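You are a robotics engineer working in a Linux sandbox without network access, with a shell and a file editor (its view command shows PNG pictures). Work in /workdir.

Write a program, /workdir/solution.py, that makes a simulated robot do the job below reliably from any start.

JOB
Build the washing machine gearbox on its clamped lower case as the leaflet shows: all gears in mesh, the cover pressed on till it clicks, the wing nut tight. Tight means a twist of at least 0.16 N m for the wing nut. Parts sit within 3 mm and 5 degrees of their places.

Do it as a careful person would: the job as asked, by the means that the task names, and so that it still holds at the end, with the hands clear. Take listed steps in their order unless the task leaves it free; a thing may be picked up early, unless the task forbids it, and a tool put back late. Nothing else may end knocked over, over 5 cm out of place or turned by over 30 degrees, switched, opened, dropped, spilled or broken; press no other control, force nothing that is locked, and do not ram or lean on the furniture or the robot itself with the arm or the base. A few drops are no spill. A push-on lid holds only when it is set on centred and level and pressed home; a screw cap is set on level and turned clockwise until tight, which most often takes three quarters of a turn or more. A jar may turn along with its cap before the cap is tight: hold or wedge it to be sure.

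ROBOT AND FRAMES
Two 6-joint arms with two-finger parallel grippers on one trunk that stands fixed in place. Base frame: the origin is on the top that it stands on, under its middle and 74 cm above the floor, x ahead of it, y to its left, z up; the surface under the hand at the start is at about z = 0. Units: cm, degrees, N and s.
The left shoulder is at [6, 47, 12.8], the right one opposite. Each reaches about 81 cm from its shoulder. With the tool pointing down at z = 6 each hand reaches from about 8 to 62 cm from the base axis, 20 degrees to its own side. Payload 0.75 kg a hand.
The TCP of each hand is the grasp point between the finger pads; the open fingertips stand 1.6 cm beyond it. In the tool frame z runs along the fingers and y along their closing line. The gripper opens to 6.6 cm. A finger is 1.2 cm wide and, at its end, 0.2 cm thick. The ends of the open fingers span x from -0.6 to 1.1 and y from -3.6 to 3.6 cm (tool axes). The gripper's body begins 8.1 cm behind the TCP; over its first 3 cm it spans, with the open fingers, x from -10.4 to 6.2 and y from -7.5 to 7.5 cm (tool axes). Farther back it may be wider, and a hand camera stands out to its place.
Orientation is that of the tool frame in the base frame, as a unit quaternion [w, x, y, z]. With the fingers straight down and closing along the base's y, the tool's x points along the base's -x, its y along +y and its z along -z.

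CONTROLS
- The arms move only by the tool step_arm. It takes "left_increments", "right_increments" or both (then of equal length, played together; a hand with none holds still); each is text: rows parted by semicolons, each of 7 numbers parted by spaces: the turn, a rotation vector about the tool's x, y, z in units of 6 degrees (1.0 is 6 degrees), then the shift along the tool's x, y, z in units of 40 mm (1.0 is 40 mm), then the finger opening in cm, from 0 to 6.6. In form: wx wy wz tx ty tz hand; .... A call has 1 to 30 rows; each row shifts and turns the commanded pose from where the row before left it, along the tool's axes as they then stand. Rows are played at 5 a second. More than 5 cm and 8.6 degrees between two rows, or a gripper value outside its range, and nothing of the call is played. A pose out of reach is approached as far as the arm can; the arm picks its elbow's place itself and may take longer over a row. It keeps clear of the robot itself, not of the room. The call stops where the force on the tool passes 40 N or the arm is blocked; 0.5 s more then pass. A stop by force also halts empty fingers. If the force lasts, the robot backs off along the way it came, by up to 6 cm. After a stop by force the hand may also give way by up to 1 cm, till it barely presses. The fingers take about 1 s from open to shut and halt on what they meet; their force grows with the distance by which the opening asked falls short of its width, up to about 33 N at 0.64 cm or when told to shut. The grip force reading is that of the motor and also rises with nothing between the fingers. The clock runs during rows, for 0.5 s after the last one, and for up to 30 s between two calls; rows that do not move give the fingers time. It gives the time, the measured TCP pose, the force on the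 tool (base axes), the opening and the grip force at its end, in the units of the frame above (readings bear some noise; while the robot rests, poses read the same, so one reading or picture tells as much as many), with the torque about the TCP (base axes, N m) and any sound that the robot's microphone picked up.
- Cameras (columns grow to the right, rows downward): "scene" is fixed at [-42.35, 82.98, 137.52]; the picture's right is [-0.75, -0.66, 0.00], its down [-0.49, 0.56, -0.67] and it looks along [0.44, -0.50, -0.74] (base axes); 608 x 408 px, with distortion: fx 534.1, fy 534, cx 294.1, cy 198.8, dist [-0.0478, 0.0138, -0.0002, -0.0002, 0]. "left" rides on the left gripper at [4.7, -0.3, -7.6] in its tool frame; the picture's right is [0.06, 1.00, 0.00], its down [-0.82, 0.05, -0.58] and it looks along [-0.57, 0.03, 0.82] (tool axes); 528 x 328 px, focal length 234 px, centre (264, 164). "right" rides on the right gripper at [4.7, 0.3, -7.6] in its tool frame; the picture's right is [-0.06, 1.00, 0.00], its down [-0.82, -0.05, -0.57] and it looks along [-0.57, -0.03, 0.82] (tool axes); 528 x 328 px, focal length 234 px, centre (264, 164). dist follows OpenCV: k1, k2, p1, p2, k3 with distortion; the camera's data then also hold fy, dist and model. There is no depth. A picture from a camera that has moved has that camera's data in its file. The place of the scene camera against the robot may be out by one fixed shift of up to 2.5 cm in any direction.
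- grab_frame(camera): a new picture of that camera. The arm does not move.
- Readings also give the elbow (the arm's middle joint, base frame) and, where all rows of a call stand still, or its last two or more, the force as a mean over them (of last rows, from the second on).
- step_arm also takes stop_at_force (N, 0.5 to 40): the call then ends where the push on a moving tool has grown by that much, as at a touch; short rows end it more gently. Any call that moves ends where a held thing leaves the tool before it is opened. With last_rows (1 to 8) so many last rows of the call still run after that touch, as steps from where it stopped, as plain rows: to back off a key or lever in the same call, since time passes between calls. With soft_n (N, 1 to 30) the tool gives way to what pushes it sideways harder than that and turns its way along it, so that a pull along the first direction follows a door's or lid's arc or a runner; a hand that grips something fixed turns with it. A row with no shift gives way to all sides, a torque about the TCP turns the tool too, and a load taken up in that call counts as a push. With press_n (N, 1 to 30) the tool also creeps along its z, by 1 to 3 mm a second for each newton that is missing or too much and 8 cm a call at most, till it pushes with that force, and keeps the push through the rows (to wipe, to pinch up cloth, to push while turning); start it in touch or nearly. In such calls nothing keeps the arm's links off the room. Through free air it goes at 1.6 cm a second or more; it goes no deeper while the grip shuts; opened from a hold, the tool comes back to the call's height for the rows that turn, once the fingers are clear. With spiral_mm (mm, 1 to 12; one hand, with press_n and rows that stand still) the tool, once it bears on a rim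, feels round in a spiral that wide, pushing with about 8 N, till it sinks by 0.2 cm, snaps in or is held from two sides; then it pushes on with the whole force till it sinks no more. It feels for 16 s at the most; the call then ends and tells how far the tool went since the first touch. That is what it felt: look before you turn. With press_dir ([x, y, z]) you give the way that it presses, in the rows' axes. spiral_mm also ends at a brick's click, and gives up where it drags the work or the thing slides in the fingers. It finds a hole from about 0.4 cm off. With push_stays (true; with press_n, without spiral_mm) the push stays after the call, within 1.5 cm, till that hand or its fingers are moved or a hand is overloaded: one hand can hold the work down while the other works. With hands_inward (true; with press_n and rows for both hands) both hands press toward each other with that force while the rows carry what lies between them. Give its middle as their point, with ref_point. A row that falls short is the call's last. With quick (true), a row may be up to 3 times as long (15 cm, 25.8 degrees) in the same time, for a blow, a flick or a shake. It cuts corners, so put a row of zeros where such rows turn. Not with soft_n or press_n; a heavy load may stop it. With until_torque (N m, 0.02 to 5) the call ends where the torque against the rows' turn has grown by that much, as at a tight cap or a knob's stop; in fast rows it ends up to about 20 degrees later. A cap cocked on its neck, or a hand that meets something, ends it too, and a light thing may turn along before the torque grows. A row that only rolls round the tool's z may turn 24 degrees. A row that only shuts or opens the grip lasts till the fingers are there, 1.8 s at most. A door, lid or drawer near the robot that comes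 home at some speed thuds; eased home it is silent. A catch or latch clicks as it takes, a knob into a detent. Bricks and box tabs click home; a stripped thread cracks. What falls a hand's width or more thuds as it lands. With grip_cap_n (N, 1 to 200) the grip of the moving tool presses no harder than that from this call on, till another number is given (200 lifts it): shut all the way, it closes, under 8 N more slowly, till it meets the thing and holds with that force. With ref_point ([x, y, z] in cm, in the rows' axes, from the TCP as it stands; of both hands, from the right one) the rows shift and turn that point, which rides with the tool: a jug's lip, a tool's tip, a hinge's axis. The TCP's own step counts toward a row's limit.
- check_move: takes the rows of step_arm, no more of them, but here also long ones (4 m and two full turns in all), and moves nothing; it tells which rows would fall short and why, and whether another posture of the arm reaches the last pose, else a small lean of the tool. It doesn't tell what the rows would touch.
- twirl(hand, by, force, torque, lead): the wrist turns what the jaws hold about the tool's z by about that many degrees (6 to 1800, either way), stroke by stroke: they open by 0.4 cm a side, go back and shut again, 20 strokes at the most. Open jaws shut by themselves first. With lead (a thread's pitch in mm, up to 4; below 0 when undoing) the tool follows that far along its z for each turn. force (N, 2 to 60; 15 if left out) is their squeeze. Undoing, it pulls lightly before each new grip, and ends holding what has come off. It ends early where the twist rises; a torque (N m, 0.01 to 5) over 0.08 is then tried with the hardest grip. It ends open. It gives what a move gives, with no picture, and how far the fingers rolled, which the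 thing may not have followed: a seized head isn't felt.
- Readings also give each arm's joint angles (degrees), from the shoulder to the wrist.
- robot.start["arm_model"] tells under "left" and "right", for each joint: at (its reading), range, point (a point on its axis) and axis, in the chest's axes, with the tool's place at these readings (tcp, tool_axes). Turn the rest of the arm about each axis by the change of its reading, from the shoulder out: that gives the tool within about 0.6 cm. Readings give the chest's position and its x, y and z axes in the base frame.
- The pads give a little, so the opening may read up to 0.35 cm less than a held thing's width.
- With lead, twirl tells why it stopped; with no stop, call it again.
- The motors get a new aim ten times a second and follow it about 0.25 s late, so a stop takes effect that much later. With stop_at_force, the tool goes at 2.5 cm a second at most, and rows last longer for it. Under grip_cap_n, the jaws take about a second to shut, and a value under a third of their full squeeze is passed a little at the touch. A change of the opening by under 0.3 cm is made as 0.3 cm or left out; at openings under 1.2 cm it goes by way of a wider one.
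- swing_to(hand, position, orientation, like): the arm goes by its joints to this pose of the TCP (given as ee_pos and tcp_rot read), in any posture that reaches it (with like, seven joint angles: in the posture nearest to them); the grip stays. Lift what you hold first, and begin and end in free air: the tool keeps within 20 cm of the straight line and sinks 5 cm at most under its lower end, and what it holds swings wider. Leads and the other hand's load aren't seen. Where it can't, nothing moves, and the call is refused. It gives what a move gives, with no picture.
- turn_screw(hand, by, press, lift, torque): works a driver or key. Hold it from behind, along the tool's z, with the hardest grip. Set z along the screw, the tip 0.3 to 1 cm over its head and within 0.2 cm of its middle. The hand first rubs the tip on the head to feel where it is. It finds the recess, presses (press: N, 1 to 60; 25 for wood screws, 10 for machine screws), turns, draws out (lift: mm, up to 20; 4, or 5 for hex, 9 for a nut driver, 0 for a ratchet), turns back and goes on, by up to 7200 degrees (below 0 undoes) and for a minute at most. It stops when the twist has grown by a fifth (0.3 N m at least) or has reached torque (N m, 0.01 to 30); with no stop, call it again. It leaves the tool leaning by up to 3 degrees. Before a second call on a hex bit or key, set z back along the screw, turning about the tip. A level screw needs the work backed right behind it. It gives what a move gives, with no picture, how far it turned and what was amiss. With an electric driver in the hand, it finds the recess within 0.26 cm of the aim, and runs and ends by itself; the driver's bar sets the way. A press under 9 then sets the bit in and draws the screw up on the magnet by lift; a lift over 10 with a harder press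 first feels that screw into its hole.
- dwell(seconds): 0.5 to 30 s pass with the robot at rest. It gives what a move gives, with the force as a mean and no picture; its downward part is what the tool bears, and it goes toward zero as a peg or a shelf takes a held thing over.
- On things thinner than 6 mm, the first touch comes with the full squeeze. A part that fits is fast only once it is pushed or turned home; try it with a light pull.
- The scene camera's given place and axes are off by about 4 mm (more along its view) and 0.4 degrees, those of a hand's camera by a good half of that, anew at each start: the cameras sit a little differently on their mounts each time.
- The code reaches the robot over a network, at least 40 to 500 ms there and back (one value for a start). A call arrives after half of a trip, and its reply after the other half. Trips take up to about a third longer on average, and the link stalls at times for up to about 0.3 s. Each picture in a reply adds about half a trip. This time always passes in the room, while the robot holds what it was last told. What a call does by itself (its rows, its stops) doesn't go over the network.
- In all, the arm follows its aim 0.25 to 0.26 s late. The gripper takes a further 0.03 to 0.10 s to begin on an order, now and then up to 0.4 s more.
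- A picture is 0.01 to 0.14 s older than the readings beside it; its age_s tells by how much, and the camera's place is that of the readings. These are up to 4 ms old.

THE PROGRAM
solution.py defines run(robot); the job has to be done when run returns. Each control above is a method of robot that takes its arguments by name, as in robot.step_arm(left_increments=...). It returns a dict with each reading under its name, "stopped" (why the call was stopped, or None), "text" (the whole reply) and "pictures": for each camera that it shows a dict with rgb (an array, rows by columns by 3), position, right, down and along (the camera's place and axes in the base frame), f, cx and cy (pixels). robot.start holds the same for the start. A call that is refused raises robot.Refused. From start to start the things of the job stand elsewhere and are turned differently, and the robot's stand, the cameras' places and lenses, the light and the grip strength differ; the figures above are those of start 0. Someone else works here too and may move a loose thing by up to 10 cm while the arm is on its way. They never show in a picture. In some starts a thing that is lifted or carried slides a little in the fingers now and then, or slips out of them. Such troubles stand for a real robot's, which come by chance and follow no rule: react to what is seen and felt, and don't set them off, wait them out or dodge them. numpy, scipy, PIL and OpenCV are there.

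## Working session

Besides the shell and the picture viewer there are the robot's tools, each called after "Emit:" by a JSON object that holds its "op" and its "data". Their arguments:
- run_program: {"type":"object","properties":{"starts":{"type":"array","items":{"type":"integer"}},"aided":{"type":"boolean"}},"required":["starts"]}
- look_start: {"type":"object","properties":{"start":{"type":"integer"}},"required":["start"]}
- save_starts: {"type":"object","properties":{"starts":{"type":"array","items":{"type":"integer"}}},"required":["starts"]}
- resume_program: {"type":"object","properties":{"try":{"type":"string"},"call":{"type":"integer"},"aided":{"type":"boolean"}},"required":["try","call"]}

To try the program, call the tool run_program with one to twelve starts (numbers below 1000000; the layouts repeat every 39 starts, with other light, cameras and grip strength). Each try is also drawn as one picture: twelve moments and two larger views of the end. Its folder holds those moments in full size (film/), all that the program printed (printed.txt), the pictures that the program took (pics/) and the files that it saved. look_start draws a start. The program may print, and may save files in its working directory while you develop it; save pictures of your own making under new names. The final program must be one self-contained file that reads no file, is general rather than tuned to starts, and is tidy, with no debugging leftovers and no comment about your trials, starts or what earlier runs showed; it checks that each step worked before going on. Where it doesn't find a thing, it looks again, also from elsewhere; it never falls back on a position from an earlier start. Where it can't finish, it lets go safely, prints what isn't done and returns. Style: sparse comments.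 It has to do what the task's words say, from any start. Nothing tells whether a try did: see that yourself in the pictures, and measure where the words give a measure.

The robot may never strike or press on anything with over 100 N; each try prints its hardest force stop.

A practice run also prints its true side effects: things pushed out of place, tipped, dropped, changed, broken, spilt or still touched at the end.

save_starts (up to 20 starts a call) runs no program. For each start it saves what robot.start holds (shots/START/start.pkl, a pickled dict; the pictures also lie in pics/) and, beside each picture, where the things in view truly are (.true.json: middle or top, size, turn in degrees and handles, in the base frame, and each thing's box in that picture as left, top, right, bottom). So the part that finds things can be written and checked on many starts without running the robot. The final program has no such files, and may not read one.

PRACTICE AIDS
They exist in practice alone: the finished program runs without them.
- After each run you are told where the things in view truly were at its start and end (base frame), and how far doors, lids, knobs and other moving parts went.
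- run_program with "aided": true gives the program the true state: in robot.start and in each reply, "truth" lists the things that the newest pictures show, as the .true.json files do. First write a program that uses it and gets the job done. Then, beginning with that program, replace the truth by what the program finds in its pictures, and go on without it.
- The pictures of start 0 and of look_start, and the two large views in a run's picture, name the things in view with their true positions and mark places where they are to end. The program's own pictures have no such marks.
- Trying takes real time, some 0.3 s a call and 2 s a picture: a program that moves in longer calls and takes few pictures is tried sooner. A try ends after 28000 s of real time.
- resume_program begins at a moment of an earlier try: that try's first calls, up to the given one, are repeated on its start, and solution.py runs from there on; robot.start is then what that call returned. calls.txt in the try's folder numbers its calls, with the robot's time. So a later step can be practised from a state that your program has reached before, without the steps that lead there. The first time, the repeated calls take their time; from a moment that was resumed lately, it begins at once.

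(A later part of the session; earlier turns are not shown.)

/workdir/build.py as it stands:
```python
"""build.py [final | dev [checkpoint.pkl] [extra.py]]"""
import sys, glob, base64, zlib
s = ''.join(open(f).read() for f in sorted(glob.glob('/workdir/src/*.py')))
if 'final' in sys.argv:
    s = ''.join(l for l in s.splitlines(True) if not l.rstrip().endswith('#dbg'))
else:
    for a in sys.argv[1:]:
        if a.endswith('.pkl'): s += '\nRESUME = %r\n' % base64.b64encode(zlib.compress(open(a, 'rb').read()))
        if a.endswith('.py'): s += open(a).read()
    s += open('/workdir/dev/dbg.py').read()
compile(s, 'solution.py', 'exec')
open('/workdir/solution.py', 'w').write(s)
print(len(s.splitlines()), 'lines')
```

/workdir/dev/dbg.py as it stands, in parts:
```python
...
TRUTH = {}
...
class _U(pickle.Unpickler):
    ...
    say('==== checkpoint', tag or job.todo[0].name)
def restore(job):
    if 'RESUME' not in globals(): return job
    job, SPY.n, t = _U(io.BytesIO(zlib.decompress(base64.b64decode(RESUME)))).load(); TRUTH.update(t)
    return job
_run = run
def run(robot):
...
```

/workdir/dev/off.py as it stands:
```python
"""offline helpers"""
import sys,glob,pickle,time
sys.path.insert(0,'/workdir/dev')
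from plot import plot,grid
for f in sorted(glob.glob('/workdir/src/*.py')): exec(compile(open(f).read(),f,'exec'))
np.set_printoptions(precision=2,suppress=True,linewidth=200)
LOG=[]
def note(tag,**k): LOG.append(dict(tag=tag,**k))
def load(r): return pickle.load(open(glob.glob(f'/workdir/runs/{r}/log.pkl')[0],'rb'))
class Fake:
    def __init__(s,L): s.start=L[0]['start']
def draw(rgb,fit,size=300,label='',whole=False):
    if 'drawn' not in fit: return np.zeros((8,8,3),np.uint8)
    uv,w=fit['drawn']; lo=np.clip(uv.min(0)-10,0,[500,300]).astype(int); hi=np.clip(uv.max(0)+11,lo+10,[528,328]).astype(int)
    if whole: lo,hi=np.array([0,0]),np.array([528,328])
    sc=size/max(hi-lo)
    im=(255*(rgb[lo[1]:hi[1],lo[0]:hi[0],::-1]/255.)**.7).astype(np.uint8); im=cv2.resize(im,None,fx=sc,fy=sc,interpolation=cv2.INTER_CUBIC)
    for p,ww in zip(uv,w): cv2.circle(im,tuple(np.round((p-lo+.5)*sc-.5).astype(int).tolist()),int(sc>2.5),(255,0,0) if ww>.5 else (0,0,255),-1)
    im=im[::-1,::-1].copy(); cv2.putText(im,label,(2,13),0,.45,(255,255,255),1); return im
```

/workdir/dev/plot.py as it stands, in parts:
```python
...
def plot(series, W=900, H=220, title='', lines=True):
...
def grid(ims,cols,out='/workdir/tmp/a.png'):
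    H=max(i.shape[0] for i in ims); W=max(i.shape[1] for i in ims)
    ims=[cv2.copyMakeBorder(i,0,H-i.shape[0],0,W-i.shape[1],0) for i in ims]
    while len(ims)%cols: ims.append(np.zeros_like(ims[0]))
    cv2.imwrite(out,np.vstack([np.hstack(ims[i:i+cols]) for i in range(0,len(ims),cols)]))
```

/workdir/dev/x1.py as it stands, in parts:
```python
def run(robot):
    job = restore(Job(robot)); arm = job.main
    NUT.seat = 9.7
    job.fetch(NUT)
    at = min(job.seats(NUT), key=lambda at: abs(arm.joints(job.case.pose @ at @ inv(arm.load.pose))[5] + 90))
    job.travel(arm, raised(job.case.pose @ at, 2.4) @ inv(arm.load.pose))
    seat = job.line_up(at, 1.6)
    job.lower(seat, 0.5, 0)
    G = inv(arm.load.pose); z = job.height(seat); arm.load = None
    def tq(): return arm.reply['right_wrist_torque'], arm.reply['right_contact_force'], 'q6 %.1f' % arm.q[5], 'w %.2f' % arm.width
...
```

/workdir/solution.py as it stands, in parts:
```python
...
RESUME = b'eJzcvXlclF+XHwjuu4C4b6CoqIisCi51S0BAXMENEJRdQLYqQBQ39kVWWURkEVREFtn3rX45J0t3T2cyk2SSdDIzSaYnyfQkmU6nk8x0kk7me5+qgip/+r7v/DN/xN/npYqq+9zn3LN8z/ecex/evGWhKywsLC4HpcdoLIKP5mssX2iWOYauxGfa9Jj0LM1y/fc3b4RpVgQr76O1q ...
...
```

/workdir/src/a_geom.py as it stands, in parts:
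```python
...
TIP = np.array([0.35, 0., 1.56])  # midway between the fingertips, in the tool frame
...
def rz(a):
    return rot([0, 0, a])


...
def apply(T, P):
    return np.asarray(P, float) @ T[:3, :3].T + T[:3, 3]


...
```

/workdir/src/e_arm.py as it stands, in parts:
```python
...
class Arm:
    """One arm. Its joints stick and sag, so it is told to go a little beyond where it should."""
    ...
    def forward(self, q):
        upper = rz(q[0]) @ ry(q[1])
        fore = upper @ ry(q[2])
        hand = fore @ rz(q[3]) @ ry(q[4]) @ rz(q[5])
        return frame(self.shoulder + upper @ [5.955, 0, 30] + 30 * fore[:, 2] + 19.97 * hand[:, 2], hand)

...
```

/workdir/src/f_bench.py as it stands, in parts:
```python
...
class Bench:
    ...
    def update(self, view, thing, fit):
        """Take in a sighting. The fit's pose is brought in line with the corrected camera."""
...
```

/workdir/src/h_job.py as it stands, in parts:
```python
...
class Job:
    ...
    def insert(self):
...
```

```bash
cd /workdir && python3 - <<'E'
p='dev/dbg.py'; s=open(p).read()
old=s[s.index('def restore(job):'):s.index('_run = run')]
s=s.replace(old,'''def _restore(self, robot):
    job, SPY.n, t = _U(io.BytesIO(zlib.decompress(base64.b64decode(RESUME)))).load(); TRUTH.update(t)
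    self.__dict__.update(job.__dict__)
if 'RESUME' in globals(): Job.__init__ = _restore
''')
open(p,'w').write(s)
E
sed -i '/job = restore(job) #dbg/d' src/h_job.py; sed -i 's/restore(Job(robot))/Job(robot)/' dev/x1.py; python3 build.py runs/011_start0/ck_386.pkl dev/x1.py
```

```text
1434 lines
```

Emit:
{"op": "resume_program", "data": {"try": "011_start0", "call": 386, "aided": true}}

```text
start 0: the program ran to its end; ended at 1195 s after 138 calls; force stops 0; side effects: none; picture: runs/013_start0/film.png
truly, at the start (base frame, cm): planet carrier middle [31.4, 9.4, 1.6], turned -66.0 degrees; planet gear middle [29.1, 20.6, 1.2], turned -68.0 degrees; planet gear middle [30.4, -2.4, 1.2], turned -14.0 degrees; planet gear middle [14.5, 9.4, 1.2], turned 40.0 degrees; planet gear middle [27.4, -12.6, 1.2], turned 21.0 degrees; sun gear shaft middle [19.9, -0.1, 4.0], turned -171.0 degrees; ring gear middle [45.6, 26.4, 0.8], turned 55.0 degrees; belt pulley middle [27.4, -23.2, 1.1], turned -93.0 degrees; gearbox cover middle [40.1, -29.2, 1.4], turned -98.0 degrees; wing nut middle [18.8, -27.0, 1.1], turned -15.0 degrees; leaflet middle [62.6, -7.0, 13.3], turned -88.0 degrees; buzzer middle [42.7, 45.5, 1.8], turned -90.0 degrees; white relay middle [37.7, 46.7, 1.9], turned -90.0 degrees
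truly, at the end (base frame, cm): sun gear shaft middle [38.7, -6.0, 7.0], turned 134.0 degrees; ring gear middle [38.7, -6.0, 3.8], turned 80.0 degrees; belt pulley middle [38.7, -6.0, 8.7], turned -144.0 degrees; gearbox cover middle [38.7, -6.0, 6.1], turned -31.0 degrees; wing nut middle [38.7, -6.0, 11.1], turned -147.0 degrees; leaflet middle [62.6, -7.0, 13.3], turned -88.0 degrees; buzzer middle [42.7, 45.5, 1.8], turned -90.0 degrees; white relay middle [37.7, 46.7, 1.9], turned -90.0 degrees; control card middle [42.7, 51.0, 2.5], turned -90.0 degrees; rectifier module middle [37.7, 53.0, 2.1], turned -90.0 degrees; ceramic fuse middle [32.7, 52.5, 2.1], turned -90.0 degrees; pink parts block middle [37.7, 52.5, 1.2], turned -90.0 degrees; black film capacitor middle [42.7, 58.0, 2.5], turned -90.0 degrees; blue can capacitor middle [37.7, 58.7, 2.4], turned -90.0 degrees
wall 612 cpu 24 pics 17
```

```bash
cd /workdir; cut -c1-260 runs/013_start0/say.txt
```

```text
[386 0s] plan wing nut [ 18.51 -26.87] cost 1.1
[394 852s] grasp wing nut right miss [ 0.03 -0.03  0.04] q [ 58.  -6. 141.  -2.  44.  74.] {T [ 0.26 -0.16  0.  ] yaw 0 tilt 0/0.0 foot 0.0}
[395 854s] width 1.60
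[397 856s] held 0.82 [-0.42 -0.54  0.07  0.07 -0.04 -0.11] {T [ 0.3  -0.07  0.15] yaw 0 tilt 0/0.7 foot 1.6}
[400 865s] line up [-0.05  0.06  0.64] {T [0.09 0.04 0.18] yaw 1 tilt 0/0.8 foot 12.2}
[405 874s] line up [ 0.01  0.09 -0.06] {T [0.07 0.03 0.18] yaw 1 tilt 1/0.6 foot 11.5}
[410 886s] lower 0.50 -> 0.59 [ 0.19  0.34  0.29 -0.01 -0.1 ] [3.5, 5.9, 14.2]
[412 897s] stroke 0 [-0.11, -0.03, 0.04] [7.7, 10.6, 1.2] q6 81.7 w 1.60
[415 899s] seated wing nut 0.72 [ 0.54  1.15  0.89 -0.01 -0.03  0.12]
[415 899s] [('sun gear', 3.0, 132.0), ('belt pul', 7.6, -142.0), ('wing nut', 10.5, -29.0)]
[419 921s] stroke 1 [0.01, 0.04, 0.05] [5.2, 8.6, 2.2] q6 82.2 w 0.00
[422 924s] seated wing nut 0.73 [ 0.71  1.64  1.72  0.01 -0.01  0.15]
[422 924s] [('sun gear', 3.0, 132.0), ('belt pul', 7.6, -141.0), ('wing nut', 10.5, -28.0)]
[426 947s] stroke 2 [-0.15, 0.04, 0.01] [7.6, 9.1, 2.1] q6 81.7 w 1.60
[429 950s] seated wing nut 0.73 [ 0.76  1.7   3.29  0.01 -0.02  0.16]
[429 950s] [('sun gear', 3.0, 132.0), ('belt pul', 7.6, -142.0), ('wing nut', 10.5, 153.0)]
[433 974s] stroke 3 [-0.08, 0.02, 0.07] [10.1, 8.8, 1.2] q6 81.9 w 1.60
[436 976s] seated wing nut 0.66 [0.93 1.68 5.19 0.05 0.   0.15]
[436 976s] [('sun gear', 3.0, 132.0), ('belt pul', 7.6, -142.0), ('wing nut', 10.4, -25.0)]
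[440 1000s] stroke 4 [-0.13, 0.0, 0.07] [8.7, 10.0, 2.1] q6 82.0 w 1.56
[443 1002s] seated wing nut 0.66 [0.42 1.74 8.25 0.04 0.   0.1 ]
[443 1002s] [('sun gear', 3.0, 132.0), ('belt pul', 7.6, -142.0), ('wing nut', 10.3, 158.0)]
[447 1026s] stroke 5 [0.05, 0.13, 0.06] [11.0, 11.3, -0.1] q6 82.2 w 1.48
[450 1028s] seated wing nut 0.72 [ 1.36  0.62 23.32  0.05  0.03  0.11]
[450 1028s] [('sun gear', 3.0, 133.0), ('belt pul', 7.6, -141.0), ('wing nut', 10.3, -7.0)]
[454 1053s] stroke 6 [-0.09, -0.15, 0.02] [8.1, 7.3, 0.0] q6 81.7 w 1.48
[457 1056s] seated wing nut 0.68 [ 2.29  0.34 24.39  0.06  0.04  0.1 ]
[457 1056s] [('sun gear', 3.0, 132.0), ('belt pul', 7.6, -142.0), ('wing nut', 10.2, 174.0)]
[460 1075s] TEXT None ['heard: pop']
[461 1077s] stroke 7 [0.0, -0.06, 0.07] [9.6, 9.9, 0.3] q6 82.1 w 1.48
[464 1080s] seated wing nut 0.70 [ 1.28  0.66 27.21  0.03  0.03  0.15]
[464 1080s] [('sun gear', 3.0, 136.0), ('belt pul', 7.6, -141.0), ('wing nut', 10.2, -3.0)]
[468 1103s] stroke 8 [0.24, -0.21, 0.08] [3.2, 2.8, -1.5] q6 82.2 w 1.48
[471 1105s] seated wing nut 0.71 [ 1.39  0.89 25.28  0.08  0.05  0.09]
[471 1105s] [('sun gear', 3.0, 133.0), ('belt pul', 7.6, -144.0), ('wing nut', 10.1, 175.0)]
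[475 1127s] stroke 9 [0.33, -0.21, 0.03] [5.7, 4.8, -2.5] q6 82.0 w 1.48
[478 1130s] seated wing nut 0.69 [ 1.64  0.06 23.5   0.06  0.06  0.11]
[478 1130s] [('sun gear', 3.0, 133.0), ('belt pul', 7.6, -143.0), ('wing nut', 10.0, -7.0)]
[481 1143s] TEXT stopped in row 6 (right hand): the torque grew by the amount asked; the commanded pose is now the measured one ['stopped in row 6 (right hand): the torque grew by the amount asked; the commanded pose is now the measured one']
[481 1143s] stop 10 [-0.05, 0.01, 0.0] [0.2, -0.2, -0.6] q6 -68.9 w 1.48
[483 1145s]   step 1 [-0.03, 0.15, 0.04] [-4.8, -2.8, 1.2] q6 -67.3 w 1.48 lag 0.30
[484 1146s]   step 2 [0.03, 0.24, 0.06] [-2.1, -0.7, -0.2] q6 -64.2 w 1.48 lag 0.16
[485 1148s]   step 3 [0.04, 0.05, 0.02] [-4.7, -2.8, -0.7] q6 -61.4 w 1.48 lag 0.38
[486 1149s]   step 4 [0.3, -0.07, 0.07] [-5.1, -5.8, -6.1] q6 -58.4 w 1.48 lag 0.32
[487 1150s]   step 5 [0.07, 0.07, 0.09] [-4.1, -2.6, -1.9] q6 -55.4 w 1.48 lag 0.28
[488 1151s]   step 6 [0.14, -0.03, 0.07] [-6.1, -5.1, -3.5] q6 -52.5 w 1.48 lag 0.40
[489 1153s]   step 7 [0.24, -0.04, 0.06] [-6.9, -6.7, -4.3] q6 -49.6 w 1.48 lag 0.41
[490 1154s]   step 8 [0.26, -0.07, 0.07] [-2.4, -3.1, -5.0] q6 -46.3 w 1.48 lag 0.03
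[491 1155s]   step 9 [0.26, -0.07, 0.09] [-6.0, -5.4, -3.8] q6 -43.4 w 1.48 lag 0.09
[492 1156s]   step 10 [0.25, -0.14, 0.04] [-5.1, -6.5, -3.7] q6 -40.6 w 1.48 lag 0.29
[493 1158s]   step 11 [-0.02, 0.05, 0.07] [-1.1, 0.5, -3.2] q6 -37.6 w 1.48 lag 0.22
[494 1159s]   step 12 [0.0, 0.01, 0.07] [3.0, 5.1, -1.2] q6 -34.8 w 1.48 lag 0.31
[495 1160s]   step 13 [-0.08, 0.01, 0.04] [3.8, 5.2, -1.7] q6 -31.6 w 1.48 lag 0.13
[496 1162s]   step 14 [0.34, -0.12, 0.09] [-5.5, -7.2, -6.2] q6 -28.8 w 1.48 lag 0.23
[497 1163s]   step 15 [0.18, -0.13, 0.05] [-6.1, -6.4, -3.2] q6 -26.1 w 1.48 lag 0.47
[498 1164s]   step 16 [-0.03, -0.08, 0.06] [1.2, 2.3, -1.8] q6 -22.9 w 1.48 lag 0.25
[499 1165s]   step 17 [0.12, -0.1, 0.07] [-0.5, -1.3, -2.5] q6 -20.2 w 1.48 lag 0.52
[500 1166s]   step 18 [0.1, -0.12, 0.04] [-1.7, -0.3, -5.1] q6 -17.2 w 1.48 lag 0.41
[501 1168s]   step 19 [0.15, -0.14, 0.07] [-2.1, -2.1, -6.1] q6 -14.0 w 1.48 lag 0.15
[502 1169s]   step 20 [0.26, -0.17, 0.07] [-2.9, -4.7, -7.2] q6 -11.1 w 1.48 lag 0.26
[503 1170s]   step 21 [0.2, -0.21, 0.07] [-4.5, -4.8, -7.3] q6 -8.4 w 1.48 lag 0.45
[504 1171s]   step 22 [0.14, -0.21, 0.05] [-5.2, -6.2, -5.8] q6 -5.2 w 1.48 lag 0.21
[505 1173s]   step 23 [-0.08, -0.07, 0.04] [0.2, -0.1, -0.2] q6 -2.5 w 1.48 lag 0.43
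[506 1174s]   step 24 [-0.17, 0.09, 0.08] [1.3, 1.6, 0.8] q6 0.5 w 1.48 lag 0.34
[507 1175s]   step 25 [0.24, -0.18, 0.05] [-1.7, -2.7, -6.4] q6 3.5 w 1.48 lag 0.28
[508 1176s]   step 26 [0.13, -0.24, 0.05] [0.0, -0.6, -6.0] q6 6.3 w 1.48 lag 0.41
[509 1178s]   step 27 [0.24, -0.24, 0.06] [-2.3, -3.0, -6.5] q6 9.2 w 1.48 lag 0.54
[510 1179s]   step 28 [0.24, -0.17, 0.09] [-1.0, -2.1, -6.4] q6 12.2 w 1.48 lag 0.48
[511 1180s]   step 29 [0.13, -0.17, 0.05] [4.3, 2.1, -2.7] q6 15.2 w 1.48 lag 0.35
[512 1181s]   step 30 [0.16, -0.19, 0.03] [2.8, 2.6, -3.5] q6 18.4 w 1.48 lag 0.18
[513 1182s]   step 31 [0.25, -0.26, 0.1] [2.5, 1.5, -5.0] q6 21.2 w 1.48 lag 0.24
[514 1184s]   step 32 [0.28, -0.19, 0.05] [1.3, 0.2, -5.5] q6 24.1 w 1.48 lag 0.36
[515 1185s]   step 33 [0.04, -0.19, 0.07] [3.8, 3.6, -2.5] q6 27.0 w 1.48 lag 0.38
[516 1186s]   step 34 [-0.03, 0.05, 0.06] [11.0, 11.7, 2.6] q6 30.0 w 1.48 lag 0.27
[517 1187s]   step 35 [-0.02, -0.05, 0.04] [11.0, 12.0, 2.4] q6 32.7 w 1.48 lag 0.53
[518 1189s]   step 36 [0.11, -0.12, 0.02] [3.9, 2.9, -3.3] q6 35.9 w 1.48 lag 0.35
[519 1190s]   step 37 [0.03, -0.03, -0.01] [8.9, 8.6, 0.3] q6 38.8 w 1.48 lag 0.39
[520 1191s]   step 38 [0.09, -0.01, 0.04] [8.9, 9.5, 0.5] q6 42.0 w 1.48 lag 0.11
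[521 1192s]   step 39 [0.15, -0.13, 0.03] [7.3, 6.9, -2.3] q6 44.7 w 1.48 lag 0.37
[524 1195s] seated wing nut 0.72 [ 1.95 -0.19 62.59  0.02  0.03  0.12]
[524 1195s] [('sun gear', 3.0, 134.0), ('belt pul', 7.6, -144.0), ('wing nut', 10.0, -147.0)]
```

```bash
cd /workdir && cat > tmp/h5.py <<'E'
import sys; sys.path.insert(0,'dev')
from off import *
L=load(sys.argv[1]); rb=Fake(L); A=Arm(rb,'right')
n=0; prev=None; rows=[]
for e in L:
    if e['tag']=='call' and e['arm']=='right': q0,prev=prev,e['q']
    if e['tag'] in('call','pic'): n+=1
    if e['tag']=='follow' and e['arm']=='right' and e['relax']:
        m=apply(A.forward(e['q']),TIP)-apply(A.forward(e['goal']),TIP); m=rz(-e['q'][0])@m
        rows.append((n,e,q0,m))
        if int(sys.argv[2])<=n<=int(sys.argv[3]): print(n,'want',(e['goal']-q0)[:5].round(2),'miss',(e['q']-e['goal'])[:5],'tip',m)
print(e['trail'] if 'trail' in e else rows[-1][1]['trail'])
ims=[]
for j in range(5):
    x=np.array([np.clip(e['run'][j],-2,2) for n,e,q0,m in rows]); y=np.array([np.clip((e['q']-e['goal'])[j],-.5,.5) for n,e,q0,m in rows])
    ims.append(plot([(x,y)],500,200,'joint %d miss vs run'%j,False))
grid(ims,3)
E
python3 tmp/h5.py 011_start0 70 118
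```

```text
70 want [ 0.   -1.43 -1.09  0.    2.5 ] miss [ 0.05 -0.08  0.15 -0.18  0.07] tip [-0.11 -0.03 -0.01]
72 want [ -4.77  25.9  -53.04  -0.18  26.45] miss [ 0.08  0.12 -0.1  -0.12 -0.07] tip [ 0.06  0.03 -0.06]
74 want [-0.08  0.87 -0.42  0.11  0.51] miss [ 0.02  0.41 -0.66 -0.02  0.27] tip [ 0.12  0.01 -0.05]
75 want [-0.02 -0.41  0.66  0.02 -0.27] miss [ 0.    0.06 -0.2   0.04  0.  ] tip [0.07 0.02 0.05]
76 want [-0.   -0.06  0.2  -0.04 -0.  ] miss [-0.    0.03 -0.22  0.04  0.06] tip [0.07 0.01 0.09]
77 want [ 0.   -0.03  0.22 -0.04 -0.06] miss [ 0.01  0.04 -0.27 -0.01 -0.02] tip [0.11 0.   0.1 ]
79 want [ 0.    0.22 -0.21  0.01  0.49] miss [-0.   -0.31  0.28 -0.18  0.  ] tip [-0.08 -0.07  0.15]
80 want [ 0.    0.31 -0.28  0.18 -0.  ] miss [ 0.03 -0.19 -0.07 -0.22 -0.13] tip [ 0.1  -0.05  0.22]
81 want [-0.03  0.19  0.07  0.22  0.13] miss [ 0.   -0.2   0.55  0.02 -0.23] tip [-0.12  0.01 -0.1 ]
82 want [-0.    0.2  -0.55 -0.02  0.23] miss [ 0.01 -0.17  0.11 -0.03  0.08] tip [-0.06 -0.    0.1 ]
83 want [-0.01  0.18  0.05  0.03 -0.26] miss [ 0.   -0.07  0.07 -0.12 -0.19] tip [ 0.05 -0.04  0.03]
84 want [-0.    0.07 -0.07  0.12  0.19] miss [-0.02 -0.17  0.15  0.03 -0.37] tip [ 0.1  -0.01  0.08]
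85 want [ 0.02  0.17 -0.15 -0.03  0.37] miss [ 0.03 -0.17  0.18 -0.22 -0.4 ] tip [ 0.1  -0.05  0.07]
86 want [-0.03  0.17 -0.18  0.22  0.4 ] miss [-0.01 -0.16 -0.02 -0.07 -0.17] tip [ 0.08 -0.03  0.16]
92 want [ 0.   -0.48 -2.55  0.    3.02] miss [ 0.04  0.46 -0.89 -0.19  0.28] tip [ 0.21 -0.03  0.03]
94 want [ 27.8    8.11 -14.6    0.74   6.7 ] miss [ 0.29 -0.03 -0.29 -0.08  0.1 ] tip [0.07 0.26 0.18]
96 want [-0.24 -0.06  6.54  0.08 -6.29] miss [ 0.18  0.52 -0.87 -0.18  0.4 ] tip [ 0.12  0.11 -0.06]
98 want [-0.19 -0.53  0.89  0.2  -0.39] miss [ 0.16 -0.25  0.36 -0.08 -0.48] tip [0.07 0.13 0.06]
99 want [-0.16  0.59  1.47  0.08 -1.7 ] miss [ 0.1  -0.41  0.06 -0.17  0.06] tip [0.03 0.04 0.38]
101 want [-0.11  0.44  0.15  0.19 -0.31] miss [ 0.03 -0.28  0.63 -0.1  -0.71] tip [ 0.05 -0.   -0.05]
103 want [ 0.   -0.42 -2.08  0.    2.49] miss [-0.04 -0.01  0.09  0.11 -0.31] tip [ 0.08 -0.   -0.03]
105 want [-32.29  -9.97   9.46  -0.38   0.59] miss [-0.09 -0.11  0.62 -0.1  -0.47] tip [-0.07 -0.13 -0.22]
107 want [ 0.24  0.94 -0.75 -0.34  0.4 ] miss [-0.08 -0.36  0.52 -0.1  -0.12] tip [-0.13 -0.12  0.07]
108 want [ 0.08  0.36 -0.52  0.1   0.12] miss [-0.02 -0.04  0.19 -0.15  0.05] tip [-0.09 -0.08 -0.06]
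109 want [ 0.02  0.04 -0.19  0.15 -0.05] miss [-0.02  0.14 -0.29 -0.16  0.09] tip [ 0.07 -0.08  0.02]
110 want [ 0.02 -0.14  0.29  0.16 -0.09] miss [-0.06  0.01  0.25 -0.06 -0.38] tip [ 0.04 -0.08 -0.14]
112 want [ 0.08  0.01 -0.28  0.12  0.41] miss [-0.05  0.07  0.36  0.05 -0.27] tip [-0.05 -0.03 -0.25]
113 want [ 0.05 -0.07 -0.36 -0.05  0.27] miss [-0.01 -0.2  -0.1  -0.23 -0.04] tip [ 0.08 -0.1   0.25]
114 want [0.01 0.2  0.1  0.23 0.04] miss [-0.01 -0.28  0.94 -0.1  -0.29] tip [-0.25 -0.05 -0.22]
115 want [ 0.01  0.28 -0.94  0.1   0.29] miss [ 0.01 -0.31  0.38 -0.11  0.04] tip [-0.14 -0.03  0.1 ]
116 want [-0.01  0.33 -0.22  0.11 -0.22] miss [-0.03  0.02 -0.16 -0.12 -0.  ] tip [ 0.07 -0.07  0.07]
117 want [ 0.03 -0.02  0.16  0.12  0.  ] miss [-0.02 -0.05  0.19 -0.01 -0.09] tip [-0.04 -0.03 -0.05]
[[ 0.13  0.2  -0.18 -0.04  0.21  0.35]
 [ 0.31  0.17 -0.27 -0.18  0.57  0.38]]
```

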